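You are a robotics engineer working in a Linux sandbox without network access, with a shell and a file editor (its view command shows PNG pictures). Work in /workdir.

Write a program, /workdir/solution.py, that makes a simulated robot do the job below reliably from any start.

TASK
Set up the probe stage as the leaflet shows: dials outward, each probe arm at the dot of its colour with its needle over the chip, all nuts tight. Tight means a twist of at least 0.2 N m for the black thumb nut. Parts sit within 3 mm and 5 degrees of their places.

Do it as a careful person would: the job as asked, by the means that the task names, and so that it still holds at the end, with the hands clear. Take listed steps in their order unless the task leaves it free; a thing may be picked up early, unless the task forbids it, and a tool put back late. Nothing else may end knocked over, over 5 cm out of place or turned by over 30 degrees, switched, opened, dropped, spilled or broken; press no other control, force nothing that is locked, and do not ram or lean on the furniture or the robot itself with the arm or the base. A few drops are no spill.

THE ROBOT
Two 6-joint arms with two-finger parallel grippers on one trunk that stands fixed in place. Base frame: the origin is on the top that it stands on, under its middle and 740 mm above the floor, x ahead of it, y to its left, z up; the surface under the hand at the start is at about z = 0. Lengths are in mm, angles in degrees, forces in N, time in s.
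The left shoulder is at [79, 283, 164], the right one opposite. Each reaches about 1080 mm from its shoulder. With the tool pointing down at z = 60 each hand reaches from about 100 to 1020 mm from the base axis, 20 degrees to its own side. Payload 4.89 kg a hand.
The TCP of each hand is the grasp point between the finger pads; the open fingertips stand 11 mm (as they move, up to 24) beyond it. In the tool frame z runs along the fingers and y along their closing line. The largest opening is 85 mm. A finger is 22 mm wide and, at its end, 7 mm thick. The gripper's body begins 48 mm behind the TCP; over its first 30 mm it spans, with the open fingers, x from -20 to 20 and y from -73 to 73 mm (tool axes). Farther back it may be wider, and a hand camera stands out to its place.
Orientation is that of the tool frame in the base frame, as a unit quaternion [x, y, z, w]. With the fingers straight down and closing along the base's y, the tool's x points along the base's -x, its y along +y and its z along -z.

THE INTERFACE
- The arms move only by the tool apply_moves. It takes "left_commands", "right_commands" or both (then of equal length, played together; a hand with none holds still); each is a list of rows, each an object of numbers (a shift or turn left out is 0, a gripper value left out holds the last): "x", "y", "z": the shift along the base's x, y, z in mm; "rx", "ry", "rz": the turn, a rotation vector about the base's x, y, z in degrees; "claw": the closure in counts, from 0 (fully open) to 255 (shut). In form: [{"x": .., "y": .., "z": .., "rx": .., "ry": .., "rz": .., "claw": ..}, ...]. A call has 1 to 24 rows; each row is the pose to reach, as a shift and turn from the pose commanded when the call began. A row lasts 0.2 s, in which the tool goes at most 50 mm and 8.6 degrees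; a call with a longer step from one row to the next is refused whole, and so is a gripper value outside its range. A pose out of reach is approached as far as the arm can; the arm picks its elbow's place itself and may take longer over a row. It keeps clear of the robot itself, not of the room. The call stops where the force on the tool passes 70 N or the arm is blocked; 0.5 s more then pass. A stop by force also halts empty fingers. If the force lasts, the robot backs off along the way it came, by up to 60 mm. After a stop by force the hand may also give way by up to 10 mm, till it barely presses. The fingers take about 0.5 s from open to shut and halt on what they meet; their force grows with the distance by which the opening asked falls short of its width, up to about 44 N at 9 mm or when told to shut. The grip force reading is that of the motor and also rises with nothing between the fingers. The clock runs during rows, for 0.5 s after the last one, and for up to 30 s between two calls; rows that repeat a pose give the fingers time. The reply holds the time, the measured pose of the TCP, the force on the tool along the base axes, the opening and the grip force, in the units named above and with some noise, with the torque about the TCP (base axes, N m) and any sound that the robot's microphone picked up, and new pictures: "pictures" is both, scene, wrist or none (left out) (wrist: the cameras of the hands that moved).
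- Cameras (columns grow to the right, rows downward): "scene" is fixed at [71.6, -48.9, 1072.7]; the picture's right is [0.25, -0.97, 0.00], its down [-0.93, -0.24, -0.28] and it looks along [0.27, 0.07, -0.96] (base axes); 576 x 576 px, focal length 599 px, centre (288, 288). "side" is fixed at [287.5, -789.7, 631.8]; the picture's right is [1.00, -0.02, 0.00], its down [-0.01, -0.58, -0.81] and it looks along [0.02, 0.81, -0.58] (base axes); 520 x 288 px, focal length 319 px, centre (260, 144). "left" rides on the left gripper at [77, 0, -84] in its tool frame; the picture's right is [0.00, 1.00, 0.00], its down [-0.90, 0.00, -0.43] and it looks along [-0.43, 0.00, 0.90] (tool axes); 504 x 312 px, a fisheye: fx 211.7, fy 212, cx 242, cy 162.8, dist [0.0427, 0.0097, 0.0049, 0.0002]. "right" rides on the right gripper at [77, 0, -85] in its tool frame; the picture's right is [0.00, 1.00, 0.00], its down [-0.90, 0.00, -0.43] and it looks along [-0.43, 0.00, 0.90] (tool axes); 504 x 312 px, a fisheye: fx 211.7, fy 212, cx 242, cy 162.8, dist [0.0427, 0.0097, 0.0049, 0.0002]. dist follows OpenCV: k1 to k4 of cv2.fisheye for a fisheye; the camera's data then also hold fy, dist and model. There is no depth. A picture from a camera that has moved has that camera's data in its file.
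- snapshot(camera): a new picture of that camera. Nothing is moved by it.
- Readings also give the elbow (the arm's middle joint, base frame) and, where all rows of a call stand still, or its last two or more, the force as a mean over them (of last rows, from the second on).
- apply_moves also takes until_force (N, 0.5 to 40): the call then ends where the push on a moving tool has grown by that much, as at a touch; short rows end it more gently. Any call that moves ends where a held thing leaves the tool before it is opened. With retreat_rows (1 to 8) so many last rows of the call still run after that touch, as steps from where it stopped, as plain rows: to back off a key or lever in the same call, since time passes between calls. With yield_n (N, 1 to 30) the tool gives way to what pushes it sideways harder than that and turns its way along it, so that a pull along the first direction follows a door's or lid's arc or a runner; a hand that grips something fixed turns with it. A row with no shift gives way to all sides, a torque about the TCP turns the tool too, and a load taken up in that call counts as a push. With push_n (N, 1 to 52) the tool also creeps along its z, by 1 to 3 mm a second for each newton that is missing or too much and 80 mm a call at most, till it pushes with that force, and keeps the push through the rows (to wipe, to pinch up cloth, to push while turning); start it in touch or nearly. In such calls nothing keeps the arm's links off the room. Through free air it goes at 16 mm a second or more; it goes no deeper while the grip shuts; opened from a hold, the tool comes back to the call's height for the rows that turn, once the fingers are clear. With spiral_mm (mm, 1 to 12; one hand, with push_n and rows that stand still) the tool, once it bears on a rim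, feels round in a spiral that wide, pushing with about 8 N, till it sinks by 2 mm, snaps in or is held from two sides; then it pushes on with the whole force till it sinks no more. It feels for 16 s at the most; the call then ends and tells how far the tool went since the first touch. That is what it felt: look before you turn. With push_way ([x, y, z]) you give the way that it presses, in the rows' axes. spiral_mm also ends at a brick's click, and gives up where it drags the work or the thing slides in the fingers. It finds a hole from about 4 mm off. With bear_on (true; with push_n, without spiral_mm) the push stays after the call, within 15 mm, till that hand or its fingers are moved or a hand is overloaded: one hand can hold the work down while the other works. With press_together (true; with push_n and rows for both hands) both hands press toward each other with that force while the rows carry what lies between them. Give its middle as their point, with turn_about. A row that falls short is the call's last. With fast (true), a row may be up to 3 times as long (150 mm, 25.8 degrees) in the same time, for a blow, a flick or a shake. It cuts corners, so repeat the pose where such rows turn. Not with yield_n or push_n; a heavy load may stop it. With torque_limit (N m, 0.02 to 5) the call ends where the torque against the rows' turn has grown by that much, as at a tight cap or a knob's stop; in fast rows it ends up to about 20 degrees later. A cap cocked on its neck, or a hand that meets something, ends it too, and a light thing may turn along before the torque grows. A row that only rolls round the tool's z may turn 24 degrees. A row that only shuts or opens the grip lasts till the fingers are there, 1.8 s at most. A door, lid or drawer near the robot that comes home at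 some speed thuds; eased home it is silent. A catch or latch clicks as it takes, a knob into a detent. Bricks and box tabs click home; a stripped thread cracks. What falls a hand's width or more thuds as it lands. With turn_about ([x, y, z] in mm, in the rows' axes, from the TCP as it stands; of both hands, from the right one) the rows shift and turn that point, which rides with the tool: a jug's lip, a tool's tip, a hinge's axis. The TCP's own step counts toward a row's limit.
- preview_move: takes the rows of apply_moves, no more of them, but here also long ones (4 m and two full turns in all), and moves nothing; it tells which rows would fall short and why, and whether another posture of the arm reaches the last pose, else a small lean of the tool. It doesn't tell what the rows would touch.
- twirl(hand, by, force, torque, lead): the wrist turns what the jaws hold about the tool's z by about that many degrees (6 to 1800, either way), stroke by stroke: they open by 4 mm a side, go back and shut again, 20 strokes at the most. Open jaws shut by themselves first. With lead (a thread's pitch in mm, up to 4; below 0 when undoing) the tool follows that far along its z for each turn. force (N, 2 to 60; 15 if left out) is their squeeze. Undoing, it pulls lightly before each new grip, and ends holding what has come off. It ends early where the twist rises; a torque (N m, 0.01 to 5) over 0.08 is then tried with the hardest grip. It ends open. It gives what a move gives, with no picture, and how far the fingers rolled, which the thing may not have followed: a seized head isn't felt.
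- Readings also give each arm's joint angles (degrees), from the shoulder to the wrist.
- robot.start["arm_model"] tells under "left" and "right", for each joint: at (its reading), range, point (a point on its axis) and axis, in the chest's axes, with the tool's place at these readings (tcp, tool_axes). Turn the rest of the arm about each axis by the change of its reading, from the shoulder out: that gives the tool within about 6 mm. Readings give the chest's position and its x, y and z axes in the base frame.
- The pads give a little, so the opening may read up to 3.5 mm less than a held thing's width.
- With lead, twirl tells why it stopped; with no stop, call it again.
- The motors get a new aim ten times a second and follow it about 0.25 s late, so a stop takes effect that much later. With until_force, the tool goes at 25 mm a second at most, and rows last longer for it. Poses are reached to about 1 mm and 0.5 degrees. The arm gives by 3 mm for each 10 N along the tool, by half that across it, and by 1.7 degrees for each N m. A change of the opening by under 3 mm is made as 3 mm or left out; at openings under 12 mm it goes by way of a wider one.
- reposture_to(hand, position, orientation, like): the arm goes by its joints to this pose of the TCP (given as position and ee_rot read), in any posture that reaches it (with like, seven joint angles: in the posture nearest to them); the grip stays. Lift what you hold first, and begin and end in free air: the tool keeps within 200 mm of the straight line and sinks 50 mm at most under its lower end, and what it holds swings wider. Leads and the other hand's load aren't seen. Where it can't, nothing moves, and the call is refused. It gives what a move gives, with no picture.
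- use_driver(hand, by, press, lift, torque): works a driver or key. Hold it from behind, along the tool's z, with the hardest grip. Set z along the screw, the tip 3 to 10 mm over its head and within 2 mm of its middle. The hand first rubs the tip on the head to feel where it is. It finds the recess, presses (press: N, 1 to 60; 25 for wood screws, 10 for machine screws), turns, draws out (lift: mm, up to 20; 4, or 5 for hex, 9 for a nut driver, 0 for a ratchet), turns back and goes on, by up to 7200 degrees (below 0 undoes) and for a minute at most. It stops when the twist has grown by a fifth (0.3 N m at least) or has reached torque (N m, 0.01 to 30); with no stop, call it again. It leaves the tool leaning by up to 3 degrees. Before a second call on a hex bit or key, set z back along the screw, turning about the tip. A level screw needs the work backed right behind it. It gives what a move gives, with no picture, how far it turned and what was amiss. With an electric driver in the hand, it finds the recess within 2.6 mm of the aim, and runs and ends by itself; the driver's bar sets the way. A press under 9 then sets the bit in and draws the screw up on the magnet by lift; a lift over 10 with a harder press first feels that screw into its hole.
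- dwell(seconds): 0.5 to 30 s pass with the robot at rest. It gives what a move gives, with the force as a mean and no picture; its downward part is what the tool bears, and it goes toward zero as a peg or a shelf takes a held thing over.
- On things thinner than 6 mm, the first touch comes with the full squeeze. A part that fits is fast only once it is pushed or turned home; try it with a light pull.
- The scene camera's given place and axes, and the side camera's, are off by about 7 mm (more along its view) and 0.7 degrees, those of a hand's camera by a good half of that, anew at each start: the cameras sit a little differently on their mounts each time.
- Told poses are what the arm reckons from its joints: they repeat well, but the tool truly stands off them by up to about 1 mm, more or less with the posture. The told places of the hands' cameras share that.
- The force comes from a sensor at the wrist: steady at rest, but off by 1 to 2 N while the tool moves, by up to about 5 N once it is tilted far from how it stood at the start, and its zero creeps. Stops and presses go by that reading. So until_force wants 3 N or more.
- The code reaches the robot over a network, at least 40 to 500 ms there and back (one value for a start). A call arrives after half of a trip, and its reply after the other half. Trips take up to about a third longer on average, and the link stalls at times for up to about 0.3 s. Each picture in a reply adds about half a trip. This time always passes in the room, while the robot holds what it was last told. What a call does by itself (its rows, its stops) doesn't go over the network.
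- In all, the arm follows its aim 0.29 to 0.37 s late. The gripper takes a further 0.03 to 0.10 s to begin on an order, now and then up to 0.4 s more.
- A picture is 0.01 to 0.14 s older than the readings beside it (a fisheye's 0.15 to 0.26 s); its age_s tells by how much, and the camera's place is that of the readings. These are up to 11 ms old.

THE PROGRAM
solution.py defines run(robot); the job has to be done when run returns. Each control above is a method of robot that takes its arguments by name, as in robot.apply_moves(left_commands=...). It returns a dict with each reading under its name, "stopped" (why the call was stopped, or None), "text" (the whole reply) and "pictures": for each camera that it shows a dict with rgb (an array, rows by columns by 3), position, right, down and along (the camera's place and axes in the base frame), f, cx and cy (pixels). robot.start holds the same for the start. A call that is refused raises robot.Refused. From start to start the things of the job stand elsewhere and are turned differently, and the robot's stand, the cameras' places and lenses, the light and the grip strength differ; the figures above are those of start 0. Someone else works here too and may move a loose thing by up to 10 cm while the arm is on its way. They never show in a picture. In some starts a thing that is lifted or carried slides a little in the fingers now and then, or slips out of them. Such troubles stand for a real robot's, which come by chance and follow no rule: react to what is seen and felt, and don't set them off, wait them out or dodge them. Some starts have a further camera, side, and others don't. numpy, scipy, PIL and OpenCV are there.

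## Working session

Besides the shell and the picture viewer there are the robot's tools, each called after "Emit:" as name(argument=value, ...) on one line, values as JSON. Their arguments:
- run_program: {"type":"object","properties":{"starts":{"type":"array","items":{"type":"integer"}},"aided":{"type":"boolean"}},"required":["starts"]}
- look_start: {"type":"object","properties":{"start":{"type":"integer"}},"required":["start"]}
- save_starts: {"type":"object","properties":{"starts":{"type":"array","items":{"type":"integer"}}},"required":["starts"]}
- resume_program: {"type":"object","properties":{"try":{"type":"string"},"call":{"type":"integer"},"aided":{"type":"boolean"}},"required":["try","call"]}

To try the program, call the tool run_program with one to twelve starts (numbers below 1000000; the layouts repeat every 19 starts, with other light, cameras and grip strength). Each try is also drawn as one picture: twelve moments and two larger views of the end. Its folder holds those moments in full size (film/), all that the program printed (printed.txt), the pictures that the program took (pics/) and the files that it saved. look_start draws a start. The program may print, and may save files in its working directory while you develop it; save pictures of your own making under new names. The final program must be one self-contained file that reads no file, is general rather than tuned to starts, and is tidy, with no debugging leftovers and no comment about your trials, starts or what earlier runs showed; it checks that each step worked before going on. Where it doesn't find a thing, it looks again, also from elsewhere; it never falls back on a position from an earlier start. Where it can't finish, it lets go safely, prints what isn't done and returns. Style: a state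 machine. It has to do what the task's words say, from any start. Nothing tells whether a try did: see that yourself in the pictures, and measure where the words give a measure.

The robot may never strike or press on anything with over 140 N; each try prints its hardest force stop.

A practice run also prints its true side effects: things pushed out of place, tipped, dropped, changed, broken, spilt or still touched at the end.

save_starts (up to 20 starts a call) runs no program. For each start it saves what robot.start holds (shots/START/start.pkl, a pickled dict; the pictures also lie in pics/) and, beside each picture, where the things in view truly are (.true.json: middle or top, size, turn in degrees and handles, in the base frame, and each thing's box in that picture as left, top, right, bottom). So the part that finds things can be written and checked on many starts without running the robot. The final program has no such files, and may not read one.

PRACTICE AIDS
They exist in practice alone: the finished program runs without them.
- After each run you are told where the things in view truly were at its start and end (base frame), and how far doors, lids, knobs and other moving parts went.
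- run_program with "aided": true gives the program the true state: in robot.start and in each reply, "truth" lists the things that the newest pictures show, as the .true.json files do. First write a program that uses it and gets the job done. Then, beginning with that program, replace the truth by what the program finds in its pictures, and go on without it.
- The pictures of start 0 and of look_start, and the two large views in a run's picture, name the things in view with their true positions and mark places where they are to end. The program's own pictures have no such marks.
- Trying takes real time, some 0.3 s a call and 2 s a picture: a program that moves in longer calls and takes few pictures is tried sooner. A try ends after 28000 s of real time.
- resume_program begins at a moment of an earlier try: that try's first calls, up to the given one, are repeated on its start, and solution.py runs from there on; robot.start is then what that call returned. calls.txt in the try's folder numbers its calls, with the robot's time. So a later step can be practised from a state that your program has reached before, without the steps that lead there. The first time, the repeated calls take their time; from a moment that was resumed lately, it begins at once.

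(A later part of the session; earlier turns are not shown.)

```bash
cd /workdir; cat dev/src/35_kit.py dev/src/40_picture.py dev/src/44_stage.py
```

```text
# --------------------------------------------------------------------------------------
# The kit. A part's frame lies at the foot of its bore, with x pointing outward
# --------------------------------------------------------------------------------------

BOARD_TOP, PLATE_TOP, STUD_TOP = 8.0, 26.0, 80.0
STATIONS = (58.0, 122.0, -122.0, -58.0)
STUD_RADIUS, DOT_RADIUS = 82.0, 122.0


def station_frame(direction, height=0.0):
    return pose(R=turn(Z, direction)) @ pose((STUD_RADIUS, 0, height))


def stage_model():
    """The base plate, in a frame on the table under its centre pin."""
    z = PLATE_TOP
    solids = box((-94.5, -129.5, 0), (94.5, 129.5, z)) + cylinder((0, 0, z), (0, 0, z + 8), 5)
    edges = [loop(rectangle(-94.1, 94.1, -129, 129, z), 0, 8), ring((0, 0, z + 8), 4.2),
             loop(rectangle(-89.3, -76.7, -25, 25, z), -1)]
    barrels = []
    for direction in STATIONS:
        T = station_frame(direction)
        fittings = cylinder((0, 0, z), (0, 0, STUD_TOP - 1), 3)
        marks = [ring((DOT_RADIUS - STUD_RADIUS, 0, z), 7, -1), ring((0, 0, STUD_TOP), 2)]
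        for end in (1, -1):
            outer, inner, short, top = 26.3 * end, 23.6 * end, 16.3 * end, z + 7
            fittings += box((outer, -18.3, z), (inner, 18.3, top))
            marks += [line((outer, -18.3, top), (outer, 18.3, top), end * X),
                      line((inner, -15.6, top), (inner, 15.6, top))]
            for side in (1, -1):
                fittings += box((outer, 18.3 * side, z), (short, 15.6 * side, top))
                marks.append(line((outer, 18.3 * side, top), (short, 18.3 * side, top), side * Y, 5))
        solids += fittings.at(T)
        edges.append(moved_edges(np.vstack(marks), T))
        barrels.append((apply(T, (0, 0, 64)), apply(T, (0, 0, 76)), 3, 0))
    return Model(solids, edges, barrels)


def board_solids():
    """The kit board with the rests for the probe arms, in the stage's frame."""
    solids = box((-108, -380, -10), (212, 380, BOARD_TOP))
    for x, y in itertools.product((-23, -76), (-256, -220, 220, 256)):
        solids += box((x - 12, y - 4, 0), (x + 12, y + 4, 16))
    return solids


def disc(radius, z0, z1):
    return cylinder((0, 0, z0), (0, 0, z1), radius)


def upright_edges(x0, x1, half_width, height):
    return [line((x, y, 0), (x, y, height)) for x in (x0, x1) for y in (-half_width, half_width)]


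def round_flanks(radius, z0, z1):
    return [(pose((0, 0, (z0 + z1) / 2), turn(Z, way)), (0, radius, (z1 - z0) / 2)) for way in range(0, 180, 15)]


def box_flanks(centre, x, y, z):
    return [(pose(centre), (x, y, z)), (pose(centre, turn(X, 90)), (x, z, y))]


def chuck_kind():
    wall = Solids()
    for direction in range(0, 360, 20):
        wall += box((19.3, -4.4, 12), (26.4, 4.4, 16)).at(pose(R=turn(Z, direction)))
    edges = [ring((0, 0, 0), 26.8), ring((0, 0, 16), 26.5), ring((0, 0, 16), 19.3), ring((0, 0, 12), 19.2),
             ring((0, 0, -0.1), 5.5, 1)]
    pieces = [(disc(26.8, 0, 12) + wall, YELLOW, 0.5), (disc(5.5, -0.1, 1), BLACK, 1)]
    return Kind("chuck", pieces, edges, [((0, 0, 0), (0, 0, 16), 26.8, 0)], centre=(0, 0, 8), ups=[Z, -Z, X],
                twins=[turn(X, 180)], patch=([YELLOW], 14, 26), flanks=round_flanks(26.8, 0, 16), is_round=True)


def carrier_kind():
    edges = [ring((0, 0, 0), 18), ring((0, 0, 13), 18), loop(rectangle(-11.5, 11.5, -11.5, 11.5, 14.2), 1),
             loop(rectangle(-5.8, 5.8, -5.8, 5.8, 15), -1)]
    pieces = [(disc(18, 0, 13), PALE, 1), (box((-11.5, -11.5, 13), (11.5, 11.5, 14.2)), BLACK, 2),
              (box((-5.8, -5.8, 14), (5.8, 5.8, 15)), PALE, 0.3)]
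    return Kind("chip carrier", pieces, edges, [((0, 0, 0), (0, 0, 13), 18, 0)], centre=(0, 0, 7), ups=[Z, -Z, X],
                twins=[turn(X, 180), turn(Z, 45)], patch=([PALE, BLACK], 13, 17), flanks=round_flanks(18, 0, 13),
                is_round=True)


def positioner_kind():
    dial = (26.3, 0, 20), (34.8, 0, 20)
    body = box((-22, -14, 0), (22, 14, 30))
    edges = [loop(rectangle(-22, 22, -14, 14, 0)), loop(rectangle(-22.1, 22.1, -14.1, 14.1, 10.4), 0, 8),
             ring(dial[0], 6.5, 1, X, 2), ring(dial[1], 6.5, 1, X, 2)]
    edges += [ring((0, 0, z), 3.7, 1, weight=3) for z in (-0.1, 30.1)] + upright_edges(-22, 22, 14, 34)
    for side in (1, -1):
        body += box((-22, 7.8 * side, 30), (22, 14 * side, 34))
        edges += [loop(rectangle(-22, 22, 7.8 * side, 14 * side, 34)), line((22 * side, -6.5, 30), (22 * side, 6.5, 30))]
    pieces = [(body, PALE, 1), (cylinder(*dial, 6.5), BLACK, 3), (disc(3.7, -0.1, 30.1), BLACK, 5)]
    return Kind("positioner", pieces, edges, [(*dial, 6.5, 1)], centre=(0, 0, 17), ups=[Z, Y, -Y, X, -Z],
                twins=[turn(axis, 180) for axis in (X, Y, Z)] + [turn(X, 90), turn(X, -90)],
                patch=([PALE], 32, 16), flanks=box_flanks((0, 0, 17), 22, 14, 17))


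def arm_kind(colour):
    rod, needle = ((-26, 0, 7), (-62.5, 0, 7)), np.array([(-62.5, 0, 7), (-76, 0, -2.5)])
    edges = [loop(rectangle(-26, 22, -6, 6, z)) for z in (0, 12)] + upright_edges(-26, 22, 6, 12)
    edges += [ring((0, 0, z), 3.65, 1, weight=3) for z in (-0.1, 12.1)] + [line((-62.5, -1, 7), (-62.5, 1, 7))]
    pieces = [(box((-26, -6, 0), (22, 6, 12)), colour, 1), (cylinder(*rod, 1.75), YELLOW, 2),
              (disc(3.65, -0.1, 12.1), BLACK, 4), (cylinder(*needle, 0.5), PALE, 0.01)]
    return Kind(f"{COLOUR_NAMES[colour]} probe arm", pieces, edges, [(*rod, 1.75, 0)], centre=(-2, 0, 6),
                ups=[Z, Y, -Y, -X, -Z], twins=[turn(X, roll) for roll in (90, 180, 270)], patch=([colour], 11, 9),
                flanks=box_flanks((-2, 0, 6), 24, 6, 6), needle=needle)


def nut_kind():
    edges = [ring((0, 0, 4), 12.8, 1), ring((0, 0, 13.5), 12.8), ring((0, 0, 0), 7.5), ring((0, 0, 14), 4.8, -1),
             ring((0, 0, 14.1), 3, 1)]
    pieces = [(disc(12.8, 4, 13.5) + disc(7.5, 0, 4), BLACK, 2), (disc(4.8, 13, 14), YELLOW, 6),
              (disc(3, 13.5, 14.1), BLACK, 1)]
    barrels = [((0, 0, 4), (0, 0, 13.5), 12.8, 1), ((0, 0, 0), (0, 0, 4), 7.5, 1)]
    return Kind("thumb nut", pieces, edges, barrels, centre=(0, 0, 8.5), ups=[Z, -Z, X], twins=[turn(X, 180)],
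                patch=([BLACK, YELLOW], 12, 13), flanks=round_flanks(12.8, 4, 13.5), is_round=True)


CHUCK, CARRIER, POSITIONER, NUT = chuck_kind(), carrier_kind(), positioner_kind(), nut_kind()
PROBE_ARMS = {colour: arm_kind(colour) for colour in COLOUR_NAMES}
CHIP_SQUARES = np.array([(s * x, s * y, 15) for s in (1, -1) for x, y in ((-1.4, 4.3), (1.4, 1.4), (4.3, -1.4))])
STAGE = stage_model()
PLATE = box((-94.5, -129.5, 0), (94.5, 129.5, PLATE_TOP))
BOARD = board_solids()
TABLE = box((-400, -1200, -100), (1200, 1200, 0))
BACK_WALL = box((705, -1200, 0), (900, 1200, 900))


def leaflet_space(y0, y1):
    """The wedge that the leaflet takes up, leaning back behind the board."""
    slope = pose((489, 0, 0), turn(Y, 35))
    return box((0, y0, -20), (250, y1, 335)).at(slope)


# --------------------------------------------------------------------------------------
# Pictures, and fitting the edges of a model to them
# --------------------------------------------------------------------------------------

class Picture:
    """A hand camera's picture with its place, the hand's pose and the hand's own outline."""

    FIELD = 1.08

    def __init__(self, data, tool, opening, mount, spheres):
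        u, _, vt = np.linalg.svd(np.column_stack([data["right"], data["down"], data["along"]]))
        self.told = pose(data["position"], u @ vt)
        self.eye = nudged(self.told, mount)
        self.tool, self.spheres = tool, spheres
        self.hand = (pads(opening) + linkage(opening)).at(tool)
        self.focal = np.array([data["f"], data["fy"]], float)
        self.centre = np.array([data["cx"], data["cy"]], float)
        self.distortion = np.array(data["dist"], float)
        self.image = cv2.GaussianBlur(np.asarray(data["rgb"], np.float32), (0, 0), 0.6)
        self.size = np.array(self.image.shape[1::-1])

    def bend(self, theta):
        k, t = self.distortion, theta * theta
        return theta * (1 + t * (k[0] + t * (k[1] + t * (k[2] + t * k[3]))))

    def pixels(self, local):
        """Pixels of points that are given in the camera's frame."""
        r = np.hypot(local[..., 0], local[..., 1]) + 1e-9
        scale = self.bend(np.arctan2(r, local[..., 2])) / r
        return local[..., :2] * scale[..., None] * self.focal + self.centre

    def project(self, points):
        return self.pixels(apply(inverse(self.eye), points))

    def rays(self, pixels):
        flat = (np.asarray(pixels, float) - self.centre) / self.focal
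        r = np.linalg.norm(flat, axis=-1, keepdims=True) + 1e-9
        table = np.linspace(0, 1.5, 300)
        theta = np.interp(r, self.bend(table), table)
        return np.concatenate([flat / r * np.sin(theta), np.cos(theta)], axis=-1) @ self.eye[:3, :3].T

    def on_level(self, pixels, height):
        """Where the rays of these pixels meet a level plane."""
        rays = self.rays(pixels)
        return self.eye[:3, 3] + rays * (height - self.eye[2, 3]) / np.minimum(rays[..., 2:], -0.05)

    def inside(self, pixels, margin=4):
        return (np.all((pixels > margin) & (pixels < self.size - 1 - margin), axis=-1)
                & (np.linalg.norm((pixels - self.centre) / self.focal, axis=-1) < self.FIELD))

    def shows(self, points, solids=MAST, margin=12):
        """Tells for each point whether it is in the picture with none of the robot before it."""
        eye = self.eye[:3, 3]
        return (self.inside(self.project(points), margin) & ~(self.hand + solids).hide(points, eye)
                & (sphere_depths(self.spheres, eye, unit(points - eye)) > np.linalg.norm(points - eye, axis=1)))

    def sample(self, pixels, layer=None):
        layer = self.image if layer is None else layer
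        flat = pixels.reshape(-1, 2).astype(np.float32)
        rows = np.concatenate([flat, np.zeros((-len(flat) % 1024, 2), np.float32)]).reshape(-1, 1024, 2)
        values = cv2.remap(layer, rows, None, cv2.INTER_LINEAR, borderMode=cv2.BORDER_REPLICATE)
        return values.reshape(-1, *layer.shape[2:])[:len(flat)].reshape(pixels.shape[:-1] + layer.shape[2:])


class Edges:
    """What one picture shows of a model's edges: for each piece, the line that it was found on."""

    STEP = 0.5

    def __init__(self, picture, model, T, reach, others):
        eye = picture.eye[:3, 3]
        points, tangents, darker, telling = model.outline(apply(inverse(T), eye))
        world = apply(T, points)
        pixels = picture.project(world)
        along = picture.project(world + tangents @ T[:3, :3].T) - pixels
        seen = picture.inside(pixels) & (np.linalg.norm(along, axis=1) > 0.4)
        seen[seen] = ~(picture.hand.grown(0.8) + others).hide(world[seen], eye)
        self.picture, self.points = picture, points[seen]
        pixels, along, darker = pixels[seen], along[seen], darker[seen]
        self.normals = unit(along[:, ::-1] * [1, -1])
        self.lines, self.weights, self.found = np.zeros((3, len(pixels)))
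        self.lengths = self.own_lengths(pixels, along) * telling[seen, 0]
        if not len(pixels):
            return
        sign = np.sign(((picture.project(world[seen] + darker @ T[:3, :3].T) - pixels) * self.normals).sum(axis=1))
        sign[~darker.any(axis=1)] = 0
        offsets = np.arange(-reach - 1, reach + 1.01, self.STEP)
        grid = (pixels[:, None, None] + np.array([-0.67, 0, 0.67])[:, None, None] * along[:, None, None]
                + offsets[:, None] * self.normals[:, None, None])
        profile = picture.sample(grid).mean(axis=1)
        slope = profile[:, 2:] - profile[:, :-2]
        strength = np.sqrt((slope ** 2).mean(axis=2)) * (slope.sum(axis=2) * sign[:, None] <= 0)
        middle = strength[:, 1:-1]
        peaks = middle * ((middle >= strength[:, :-2]) & (middle > strength[:, 2:]))
        best = (np.sqrt(peaks) * np.exp(-0.5 * (offsets[2:-2] / reach) ** 2)).argmax(axis=1)
        row = np.arange(len(best))
        low, top, high = strength[row, best], peaks[row, best], strength[row, best + 2]
        self.found = offsets[best + 2] + self.STEP * np.clip(
            0.5 * (low - high) / np.minimum(low - 2 * top + high, -1e-6), -0.5, 0.5)
        self.lines = (pixels * self.normals).sum(axis=1) + self.found
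        faint = 2.5 + 0.025 * profile.mean(axis=(1, 2))
        self.weights = top ** 3 / (top ** 3 + faint ** 3)

    def own_lengths(self, pixels, along):
        """The pieces' lengths in pixels, shared out where several fall on the same line."""
        lengths = 2 * np.linalg.norm(along, axis=1)
        apart = pixels[None] - pixels[:, None]
        across, ahead = (np.abs(np.einsum("ijk,ik->ij", apart, way)) for way in (self.normals, unit(along)))
        overlap = np.clip(((lengths[None] + lengths[:, None]) / 2 - ahead) / lengths[:, None], 0, 1)
        overlap *= np.clip(2 - across, 0, 1) * (np.abs(self.normals @ self.normals.T) > 0.9)
        return lengths / overlap.sum(axis=1)

    def misses(self, relative):
        """Distances in pixels from the found lines, for the model's pose in the camera's frame."""
        return (self.picture.pixels(apply(relative, self.points)) * self.normals).sum(axis=1) - self.lines


def fit_edges(pictures, model, poses, spreads, reaches, others=Solids()):
    """Finds the parameters that put the model's edges on those of the pictures.

    poses(x, picture) gives the camera's and the model's pose; x starts at zero and is drawn
    there as if it had the standard deviations in spreads. Returns x, the share of the visible
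    edges that the pictures confirm, and their length in pixels.
    """
    x, scale = np.zeros(len(spreads)), np.asarray(spreads, float)

    def misses(at):
        pairs = (poses(at, e.picture) for e in edges)
        return np.concatenate([e.misses(inverse(eye) @ T) for e, (eye, T) in zip(edges, pairs)])

    for reach in reaches:
        edges = []
        for picture in pictures:
            picture.eye, T = poses(x, picture)
            edges.append(Edges(picture, model, T, reach, others))
        weights = np.concatenate([e.weights for e in edges])
        if len(weights) < 8:
            return x, 0.0, 0.0
        miss = misses(x)
        slopes = np.column_stack([(misses(x + 0.01 * d) - miss) / 0.01 for d in np.eye(len(x))])
        step, noise = np.zeros(len(x)), max(0.35, reach / 4)
        for width in (2.0, 1.4, 1.0, 1.0):
            w = weights / (1 + ((miss + slopes @ step) / (width * noise * 1.5)) ** 2) ** 2 / (2 * noise) ** 2
            step = np.linalg.solve(slopes.T @ (slopes * w[:, None]) + np.diag(scale ** -2),
                                   -slopes.T @ (w * miss) - x / scale ** 2)
        x = x + step
    lengths = np.concatenate([e.lengths for e in edges])
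    return x, float(np.average(weights * np.exp(-0.5 * (misses(x) / 0.6) ** 2), weights=lengths)), lengths.sum()


def fit_pose(pictures, model, T, spreads, reaches=(4, 3, 2, 1.5, 1.5), others=Solids()):
    """Refines a model's pose; the spreads are along and about its own axes."""
    x, support, _ = fit_edges(pictures, model, lambda x, p: (p.eye, nudged(T, x)), spreads, reaches, others)
    return nudged(T, x), support


# --------------------------------------------------------------------------------------
# Finding the stage, and the cameras' places on their mounts
# --------------------------------------------------------------------------------------

def level_grid(x0, x1, y0, y1, z, spacing):
    xs, ys = np.meshgrid(np.arange(x0, x1, spacing), np.arange(y0, y1, spacing))
    return np.stack([xs, ys, np.full(xs.shape, z)], axis=-1)


def yellowness(rgb):
    return np.log((rgb[..., :2].min(axis=-1) + 8) / (rgb[..., 2] + 8))


def find_stage(picture):
    """Looks for a dark rectangle of the plate's size with a yellow label at its front."""
    spacing = 3.0
    grid = level_grid(90, 560, -450, 450, PLATE_TOP, spacing)
    shown = picture.shows(grid.reshape(-1, 3), margin=4).reshape(grid.shape[:2])
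    rgb = picture.sample(picture.project(grid))
    brightness, grey = rgb.mean(axis=2), np.abs(np.log((rgb[..., 0] + 8) / (rgb[..., 1] + 8))) < 0.2
    best, best_support = None, 0.3
    for share in (0.7, 0.6, 0.5):
        dark = shown & grey & (brightness < share * np.percentile(brightness[shown], 80))
        dark = ndimage.binary_fill_holes(ndimage.binary_closing(dark, iterations=1))
        dark = cv2.morphologyEx(dark.astype(np.uint8), cv2.MORPH_OPEN, np.ones((13, 13)))
        for contour in cv2.findContours(dark, cv2.RETR_EXTERNAL, cv2.CHAIN_APPROX_SIMPLE)[0]:
            centre, size, yaw = cv2.minAreaRect(contour)
            if np.abs(np.sort(size) * spacing - [190, 260]).max() > 35:
                continue
            yaw += 90 * (size[0] > size[1])
            guesses = [pose((*(grid[0, 0, :2] + np.multiply(centre, spacing)), 0), turn(Z, yaw + half))
                       for half in (0, 180)]
            label = level_grid(-92, -72, -20, 20, PLATE_TOP, 2.0)
            guess = max(guesses, key=lambda T: yellowness(picture.sample(picture.project(apply(T, label)))).mean())
            T, support = fit_pose([picture], STAGE, guess, (10, 10, 10, 1, 1, 5), (8, 6, 4, 3, 2, 1.5))
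            if support > best_support:
                best, best_support = pose((*T[:2, 3], 0), turn(Z, heading(T[:, 0]))), support
    return best


def calibrate(pictures, stage):
    """The camera's offset on its mount and the stage's pose, from pictures of the stage."""
    def poses(x, picture):
        return nudged(picture.told, x[:6]), nudged(stage, [x[6], x[7], 0, 0, 0, x[8]])

    x, support, _ = fit_edges(pictures, STAGE, poses, (5, 5, 8, 1, 1, 1, 8, 8, 3), (12, 9, 7, 5, 4, 3, 2, 1.5, 1.5))
    return x[:6], poses(x, pictures[0])[1], support


def dot_colours(pictures, stage):
    """The colour of the dot at each station."""
    hues = np.zeros((len(STATIONS), 3))
    for (i, direction), picture in itertools.product(enumerate(STATIONS), pictures):
        dot = apply(stage @ pose(R=turn(Z, direction)), circle((DOT_RADIUS, 0, PLATE_TOP), 3, 8))
        rgb = np.log(picture.sample(picture.project(dot[picture.shows(dot, STAGE.core)])) + 8)
        hues[i] += (rgb - rgb.mean(axis=1, keepdims=True)).sum(axis=0)
    ideal = unit([(2, -1, -1), (-1, 0, 1), (1, 1, -2), (-1, 1.5, -0.5)])
    return max(itertools.permutations(COLOUR_NAMES), key=lambda order: (unit(hues) * ideal[list(order)]).sum())
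```

```bash
cd /workdir; cat dev/src/46_search.py dev/src/48_bench.py
```

```text
# --------------------------------------------------------------------------------------
# Finding the parts: colour evidence leads to rough poses, and the edges make them exact
# --------------------------------------------------------------------------------------

def ramp(value, no, yes):
    return np.clip((value - no) / (yes - no), 0, 1)


class Ground:
    """The height of whatever the parts can lie on."""

    CORNER, SPACING, SHAPE = np.array([-200.0, -800.0]), 2.0, (800, 480)

    def __init__(self, solids):
        self.heights = np.zeros(self.SHAPE, np.float32)
        outlines = []
        for T, half, is_round in zip(solids.frames, solids.halves, solids.rounds):
            section = circle(np.zeros(3), 1, 16) if is_round else np.array(rectangle(-1, 1, -1, 1, 0))
            outlines.append(apply(T, np.vstack([section + Z, section - Z]) * half))
        for corners in sorted(outlines, key=lambda c: c[:, 2].max()):
            cv2.fillConvexPoly(self.heights, cv2.convexHull(self.cells(corners).astype(np.int32)), corners[:, 2].max())

    def cells(self, points):
        return np.clip(np.rint((points[..., :2] - self.CORNER) / self.SPACING), 0, np.array(self.SHAPE[::-1]) - 1)

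    def under(self, points):
        cells = self.cells(points).astype(int)
        return self.heights[cells[..., 1], cells[..., 0]]


class View:
    """A picture with, for each pixel, how well it fits each colour and how far the eye is free."""

    COARSE = 3

    def __init__(self, picture, stage):
        self.picture, self.eye = picture, picture.eye[:3, 3]
        width, height = picture.size
        pixels = level_grid(0, width, 0, height, 0, self.COARSE)[..., :2] + (self.COARSE - 1) / 2
        rays = picture.rays(pixels).reshape(-1, 3)
        plate, board = (solids.at(stage).depths(self.eye, rays) for solids in (PLATE, BOARD))
        robot = np.minimum((picture.hand.grown(1.5) + MAST).depths(self.eye, rays),
                           sphere_depths(picture.spheres, self.eye, rays))
        robot[~picture.inside(pixels, 1).ravel()] = 0
        self.free = np.minimum(robot, np.minimum(plate, board) + 8).reshape(pixels.shape[:2])
        on_plate, on_board = (cv2.resize(mask.reshape(pixels.shape[:2]).astype(np.uint8), (width, height),
                                         interpolation=cv2.INTER_NEAREST) > 0
                              for mask in (plate < robot, board < np.minimum(plate, robot)))
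        self.layers = self.colour_layers(picture.image, on_plate, on_board)

    @staticmethod
    def colour_layers(image, on_plate, on_board):
        """Scores from -1 to 1; the board's pink serves as the white balance."""
        logs = np.log(cv2.GaussianBlur(image, (0, 0), 0.5) + 6)
        red, blue, light = logs[..., 0] - logs[..., 1], logs[..., 2] - logs[..., 1], image.max(axis=2)
        reference = on_board & (light > 90) & (light < 245)
        if reference.sum() > 2000:
            red = red - np.clip(np.median(red[reference]) - 0.11, -0.08, 0.08)
            blue = blue - np.clip(np.median(blue[reference]) - 0.01, -0.08, 0.08)
        around = cv2.blur(cv2.morphologyEx(light, cv2.MORPH_CLOSE, np.ones((61, 61))), (15, 15))
        black = np.maximum(ramp(light / (around + 1), 0.7, 0.42), ramp(light, 65, 40))
        pale = ramp(red, 0.075, 0.025) * ramp(red, -0.3, -0.17) * ramp(np.abs(blue - 0.05), 0.3, 0.15)
        if on_plate.sum() > 500:
            plate = np.median(light[on_plate])
            black = np.where(on_plate, np.minimum(black, ramp(light / plate, 1.0, 0.6)), black)
            pale = np.where(on_plate, pale * ramp(light / plate, 1.0, 1.5), pale)
        layers = {RED: ramp(red, 0.35, 0.7) * ramp(blue, -0.7, -0.4),
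                  BLUE: ramp(blue, 0.27, 0.5),
                  YELLOW: ramp(blue, -0.15, -0.45) * ramp(red, -0.35, -0.15) * ramp(red, 0.8, 0.5),
                  GREEN: ramp(red, -0.25, -0.5) * ramp(blue, -0.1, -0.3)}
        vivid = np.max(list(layers.values()), axis=0)
        layers[BLACK] = black * (1 - vivid * ramp(light, 35, 70))
        layers[PALE] = pale * (1 - ramp(light / (around + 1), 0.55, 0.35)) * ramp(light, 45, 75)
        return np.stack([2 * layers[colour] - 1 for colour in sorted(layers)], axis=-1).astype(np.float16)

    def evidence(self, points, colours):
        """For each point its colour's score there, and whether it can be seen."""
        local = (points - self.eye.astype(np.float32)) @ self.picture.eye[:3, :3].astype(np.float32)
        pixels = np.clip(np.rint(self.picture.pixels(local)), 0, self.picture.size - 1).astype(int)
        column, row = pixels[..., 0], pixels[..., 1]
        seen = np.linalg.norm(local, axis=-1) < self.free[row // self.COARSE, column // self.COARSE]
        return self.layers[row, column, colours] * seen, seen

    def weight(self, point):
        return min(1.0, 170 / np.linalg.norm(self.eye - point)) ** 1.5


def best_views(views, point, count=4):
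    """The nearest views that show a place, from directions that differ."""
    patch = np.vstack([circle(point, 12, 4), point])
    rest = [(v.weight(point) * v.evidence(patch, PALE)[1].mean() ** 2, v) for v in views]
    chosen = []
    while len(chosen) < count and rest:
        merit, view = max(rest, key=lambda item: item[0])
        if merit < 0.08:
            break
        chosen.append(view)
        rest = [(m * (0.5 if angle(v.eye - point, view.eye - point) < 20 else 1), v) for m, v in rest if v is not view]
    return chosen


def likeness(kind, views, places, turns):
    """For many poses of a part's centre: the colour evidence, and its share of what could be seen."""
    points, normals, colours, weights = kind.skin
    evidence, seen = np.zeros((2, len(places)))
    for view in views:
        sight = (np.einsum("ni,nij->nj", view.eye - places, turns) @ kind.SIGHTS.T).argmax(axis=1)
        world = places[:, None].astype(np.float32) + points[sight] @ turns.transpose(0, 2, 1).astype(np.float32)
        score, visible = view.evidence(world, colours[sight])
        mirroring = (colours[sight] == PALE) & (np.einsum("nmj,nj->nm", normals[sight], turns[:, 2]) < 0.5)
        weight = view.weight(places[0]) * weights[sight]
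        evidence += weight * (score * ~mirroring).mean(axis=1)
        seen += weight * (visible & ~mirroring).mean(axis=1)
    return evidence / sum(v.weight(places[0]) for v in views), evidence / (seen + 1e-3)


def resting_turn(up):
    """A rotation that puts this axis of a part upward."""
    return np.eye(3) if up[2] > 0.5 else turn(X, 180) if up[2] < -0.5 else turn(np.cross(up, Z), 90)


def rough_poses(kind, views, ground, point, radius):
    """Evolves poses on the ground round a place; returns the best of the kinds of pose that differ."""
    random = np.random.default_rng(0)
    count = int(np.clip(radius ** 2 * 3, 1000, 4000))
    grid = spread(count, 3)
    places = point + np.insert(radius * (2 * grid[:, :2] - 1), 2, 0, axis=1)
    ways = np.array([resting_turn(up) for up in kind.ups])[np.maximum(np.arange(count) % (len(kind.ups) + 2) - 2, 0)]
    leans = random.normal(0, 22, (count, 3)) * [1, 1, 0] * (random.random((count, 1)) < 0.3)
    turns = Rotation.from_rotvec(leans, degrees=True) * Rotation.from_rotvec(2 * np.pi * grid[:, 2:] * Z)
    turns, lifts = turns.as_matrix() @ ways, np.zeros(count)
    for step in (1.0, 0.8, 0.6, 0.45, 0.3, 0.2, 0.15, 0.0):
        feet = (kind.feet - kind.centre) @ turns.transpose(0, 2, 1)
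        places[:, 2] = (ground.under(places[:, None] + feet) - feet[..., 2]).max(axis=1) + lifts
        off_level = np.degrees(np.arccos(np.clip((turns[:, 2] @ kind.ups.T).max(axis=1), -1, 1)))
        scores = likeness(kind, views, places, turns)[0] - 0.001 * np.minimum(off_level, 25) - 0.004 * np.abs(lifts)
        axes = turns[:, :, 2:] if kind.is_round else turns
        leaders, left = [], scores.copy()
        while len(leaders) < (10 if step > 0.5 else 6) and left.max() > -9:
            leaders.append(left.argmax())
            alike = np.einsum("nij,ij->nj", axes, axes[leaders[-1]]).min(axis=1) > 0.8
            left[alike & (np.linalg.norm(places - places[leaders[-1]], axis=1) < 14)] = -9
        if step == 0:
            return [(scores[i], pose(places[i] - turns[i] @ kind.centre, turns[i])) for i in leaders]
        parents = np.tile(leaders, 45)
        size = step * random.random((len(parents), 1)) * (np.arange(len(parents)) >= len(leaders))[:, None]
        tilting, lifting = random.random((2, len(parents), 1)) < [[[0.5]], [[0.15]]]
        spins = random.normal(0, 1, (len(parents), 3)) * size * (22 * Z + (28 if kind.is_round else 14) * tilting * (X + Y))
        places = places[parents] + random.normal(0, 7, (len(parents), 3)) * size
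        turns = Rotation.from_rotvec(spins, degrees=True).as_matrix() @ turns[parents]
        lifts = np.clip(lifts[parents] + (random.normal(0, 12, size.shape) * size * lifting)[:, 0], -8, 35)


def needle_evidence(picture, ends):
    """The length in pixels of the thin line that a picture shows between these ends."""
    a, b = picture.project(ends)
    length = np.linalg.norm(b - a)
    if length < 6 or not picture.shows(ends, margin=6).all():
        return 0.0
    across = unit(b - a)[::-1] * [1, -1]
    shares, offsets, slants = np.meshgrid(np.linspace(0.25, 0.95, 12), np.arange(-1, 1.1, 0.5), np.arange(-1.5, 1.6, 0.75))
    points = a + shares[..., None] * (b - a) + (offsets + slants * shares)[..., None] * across
    middle = picture.sample(points)
    left, right = (picture.sample(points + side * across) - middle for side in (2, -2))
    ridge = np.linalg.norm(np.median(np.clip(left, np.minimum(right, 0), np.maximum(right, 0)), axis=1), axis=-1)
    return length * float(ramp(ridge.max(), 1.5, 6))


class Sighting:
    """A part's pose, how well the views confirm it, and its lead over other readings of them."""

    def __init__(self, kind, T, support=1.0, share=1.0, merit=0.0):
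        self.kind, self.pose, self.support, self.share, self.merit = kind, T, support, share, merit
        self.lead = np.inf

    @property
    def is_plausible(self):
        return self.support > 0.4 and self.share > 0.15 and self.support + 0.5 * self.share > 0.66

    @property
    def centre(self):
        return apply(self.pose, self.kind.centre)

    @property
    def solids(self):
        return self.kind.solids.at(self.pose)

    def overlaps(self, other):
        return bool(other.solids.distance(apply(self.pose, self.kind.cloud)).min() < -3.5)

    def resembles(self, other):
        axes = [2] if self.kind.is_round else [0, 2]
        return (np.linalg.norm(self.centre - other.centre) < 8
                and all(angle(self.pose[:3, i], other.pose[:3, i]) < 30 for i in axes))


class Search:
    """The search for one part in a few views."""

    LOOSE, SNUG = (3, 3, 3, 8, 8, 10), (1.5, 1.5, 1.5, 5, 5, 5)

    def __init__(self, kind, views, ground, others):
        self.kind, self.views, self.ground, self.others = kind, views, ground, others

    def gap(self, T):
        """How far the part would float above the ground."""
        feet = apply(T, self.kind.feet)
        return float((feet[:, 2] - self.ground.under(feet)).min())

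    def sharpen(self, T, spreads, reaches=(4, 3, 2, 1.5, 1.5), axes=None):
        """Fits the edges; the spreads are along and about the given or the base axes, at the part's centre."""
        kind, pictures = self.kind, [view.picture for view in self.views]
        middle = pose(apply(T, kind.centre), axes)
        relative = inverse(middle) @ T
        x, support, length = fit_edges(pictures, kind, lambda x, p: (p.eye, nudged(middle, x) @ relative),
                                       spreads, reaches, self.others.near(middle[:3, 3], 120))
        T = nudged(middle, x) @ relative
        centre = apply(T, kind.centre)
        evidence, share = (float(v[0]) for v in likeness(kind, self.views, centre[None], T[None, :3, :3]))
        scale = sum(p.focal[0] / np.linalg.norm(p.eye[:3, 3] - centre) for p in pictures)
        merit = (support - 0.35) * length + 60 * scale * evidence + 10 * (T[2, 2] > 0.8)
        merit -= 3 * np.clip(abs(self.gap(T)) - 3, 0, 6)
        if kind.needle is not None:
            merit += 2 * sum(needle_evidence(p, apply(T, kind.needle)) for p in pictures)
        return Sighting(kind, T, support, share, merit)

    def level_off(self, sighting):
        """Lays a part flat on the ground where that fits the pictures about as well."""
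        kind, T = self.kind, sighting.pose
        ups = kind.ups @ T[:3, :3].T
        if kind.is_round:
            ups[-1] = unit(Z - T[2, 2] * T[:3, 2])
        up = ups[ups[:, 2].argmax()]
        if angle(up, Z) > (9 if kind.is_round else 5):
            return sighting
        R = turn(np.cross(up, Z), angle(up, Z)) @ T[:3, :3]
        T = pose(sighting.centre - R @ kind.centre, R)
        flat = self.sharpen(T, (2, 2, 2, 0.1, 0.1, 4), (2, 1.5, 1.5))
        return flat if flat.support > sighting.support - 0.03 else sighting

    def shaken(self, sighting):
        """The best of the fits that start a little off a sighting."""
        for axis, side in itertools.product(range(4), (1, -1)):
            middle = pose(sighting.centre)
            step = np.zeros(6)
            if axis < 2:
                step[3:] = 10 * side * sighting.pose[:3, np.argsort(np.abs(sighting.pose[2, :3]))[axis]]
            else:
                step[:3] = 4.5 * side * (unit(self.views[0].eye - sighting.centre), Z)[axis - 2]
            trial = self.sharpen(nudged(middle, step) @ inverse(middle) @ sighting.pose, self.LOOSE, (3, 2.5, 2, 1.5))
            sighting = max(sighting, trial, key=lambda s: s.merit)
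        return sighting

    def among_twins(self, sightings):
        """The best of the sightings and of its twins, with its lead over those that differ from it."""
        best = self.shaken(max(sightings, key=lambda s: s.merit))
        sightings = sightings + [best]
        sightings += [self.sharpen(best.pose @ twin, self.SNUG, (3, 2, 1.5, 1.5)) for twin in self.kind.twins]
        first, best = best, max(sightings, key=lambda s: s.merit)
        if best is not first:
            best = self.shaken(best)
        lead = best.merit - max((s.merit for s in sightings if not s.resembles(best)), default=0.0)
        best = self.level_off(best)
        best.lead = lead
        if self.kind is CARRIER:
            best.pose = max((best.pose @ pose(R=turn(Z, quarter)) for quarter in range(0, 360, 90)), key=self.chip_pattern)
        return best

    def chip_pattern(self, T):
        """How much redder the chip is on its yellow squares than on its blue ones."""
        cells = apply(T, CHIP_SQUARES)
        return sum(v.weight(cells[0]) * v.picture.shows(cells).all()
                   * (v.picture.sample(v.picture.project(cells))[:, 0] @ [1, 1, 1, -1, -1, -1]) for v in self.views)

    def around(self, point, radius, hints=()):
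        """The best sighting round a place, or None; the hints are poses worth trying."""
        if not self.views:
            return None
        guesses = rough_poses(self.kind, self.views, self.ground, point, radius)
        poses = [T for score, T in guesses[:4] if score > max(0.03, 0.6 * guesses[0][0])] + list(hints)
        sightings = [self.sharpen(T, self.LOOSE) for T in poses]
        if not any(s.support > 0.27 and s.share > 0 for s in sightings):
            return None
        best = self.among_twins(sightings)
        return best if best.is_plausible else None


def top_view(views, grid, colours):
    """For a grid of points: how far the views agree on one of these colours there."""
    total, weights = np.zeros((2, *grid.shape[:-1]))
    for view in views:
        rays = view.eye - grid
        distance = np.linalg.norm(rays, axis=-1)
        weight = (rays[..., 2] / distance * np.minimum(1, 200 / distance)) ** 2
        scores, seen = zip(*(view.evidence(grid.astype(np.float32), colour) for colour in colours))
        total += weight * (np.max(scores, axis=0) + seen[0])
        weights += 2 * weight * seen[0]
    return total / (weights + 0.02)


def likely_places(kind, views, ground, area):
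    """The places where a patch of this part's colours and size stands out, the plainest first."""
    spacing = 3.0
    colours, height, size = kind.patch
    grid = level_grid(*area, 0, spacing)
    grid[..., 2] = np.minimum(ground.under(grid), PLATE_TOP) + height
    agreement = top_view(views, grid, colours)
    inner, outer = (cv2.GaussianBlur(agreement, (0, 0), share * size / spacing) for share in (0.5, 1.6))
    contrast = inner - outer
    peaks = (contrast == ndimage.maximum_filter(contrast, 11)) & (contrast > 0.1)
    return grid[peaks][np.argsort(-contrast[peaks])]
# --------------------------------------------------------------------------------------
# What is known of the bench
# --------------------------------------------------------------------------------------

class Bench:
    """The stage, the leaflet, and the parts that lie loose or sit in their places."""

    STOCK = {PROBE_ARMS[RED]: 1, PROBE_ARMS[BLUE]: 1, PROBE_ARMS[GREEN]: 1, CHUCK: 1, PROBE_ARMS[YELLOW]: 1,
             POSITIONER: 4, CARRIER: 1, NUT: 4}

    def __init__(self):
        self.stage, self.leaflet = None, leaflet_space(-450, 450)
        self.loose, self.fitted = [], []

    @property
    def furniture(self):
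        return MAST + BACK_WALL + self.leaflet

    def blanket(self, height):
        """The furniture, with a layer over the table and over the stage that holds all that lies there."""
        solids = self.furniture + box((-400, -1200, -100), (1200, 1200, height))
        if self.stage is None:
            return solids + box((100, -400, 0), (450, 400, STUD_TOP + 10))
        solids += box((-75, -110, 0), (75, 110, STUD_TOP + 6)).at(self.stage)
        for part in self.loose:
            if apply(part.pose, part.kind.feet)[:, 2].max() > height:
                solids += part.solids.grown(10)
        return solids

    def screens(self, without=None):
        """What may stand between a camera and a part."""
        others = (part.kind.core.at(part.pose) for part in self.loose + self.fitted if part is not without)
        return sum(others, STAGE.core.at(self.stage))

    def obstacles(self, without=None):
        """What a hand must not touch; loose parts are less sure than the rest."""
        solids = self.furniture + TABLE
        if self.stage is not None:
            solids += (BOARD + STAGE.solids).at(self.stage)
        for parts, margin in ((self.loose, 1.2), (self.fitted, 0.0)):
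            solids = sum((part.solids.grown(margin) for part in parts if part is not without), solids)
        return solids

    def ground(self, without=None):
        return Ground(sum((part.solids for part in self.fitted if part is not without), (BOARD + PLATE).at(self.stage)))

    def search(self, kind, views, without=None):
        return Search(kind, views, self.ground(without), self.screens(without))

    def missing(self, kind):
        return self.STOCK[kind] - sum(part.kind is kind for part in self.loose + self.fitted)

    def forget(self, part):
        self.loose, self.fitted = ([other for other in parts if other is not part] for parts in (self.loose, self.fitted))

    def revise(self, views, centre_part):
        """Brings the neighbours of a part up to date with close views of it."""
        middle = centre_part.centre
        for part in [p for p in self.loose if p is not centre_part and np.linalg.norm(p.centre - middle) < 130]:
            showing = [view for view in views if view.picture.shows(apply(part.pose, part.kind.feet)).mean() > 0.8]
            if len(showing) > 1:
                seen = self.search(part.kind, showing, part).sharpen(part.pose, Search.SNUG)
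                if seen.support > 0.5 and seen.is_plausible:
                    part.pose = seen.pose
                elif seen.support < 0.3 and seen.share < 0:
                    self.forget(part)
        self.take_stock(views, (middle[0] - 130, middle[0] + 130, middle[1] - 130, middle[1] + 130))

    def find_leaflet(self, views):
        """Narrows the room that is kept for the leaflet to the run of paper behind the board."""
        ys = np.arange(-450, 451, 5.0)
        line_behind = np.column_stack([np.full(len(ys), 560.0), ys, np.zeros(len(ys))])
        paper = np.convolve(top_view(views, line_behind, [PALE, BLACK]), np.ones(85) / 85, "same")
        if paper.max() > 0.6:
            self.leaflet = leaflet_space(ys[paper.argmax()] - 240, ys[paper.argmax()] + 240)

    def take_stock(self, views, area):
        """Adds the parts that are still missing, as far as the views show them within an area."""
        ground = self.ground()
        for kind in self.STOCK:
            if self.missing(kind) <= 0:
                continue
            taken = sum((part.solids for part in self.loose + self.fitted), self.furniture)
            places = [p for p in likely_places(kind, views, ground, area) if taken.distance(p)[0] > 5]
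            found = []
            for place in places[:self.missing(kind) + 6]:
                if sum(part.support > 0.5 for part in found) >= self.missing(kind):
                    break
                part = Search(kind, best_views(views, place), ground, self.screens()).around(place, 20)
                if part and not any(part.overlaps(other) for other in self.loose + self.fitted):
                    rivals = [other for other in found if part.overlaps(other)]
                    if all(part.support > other.support for other in rivals):
                        found = [other for other in found if other not in rivals] + [part]
            self.loose += sorted(found, key=lambda part: -part.support - 0.5 * part.share)[:self.missing(kind)]
```

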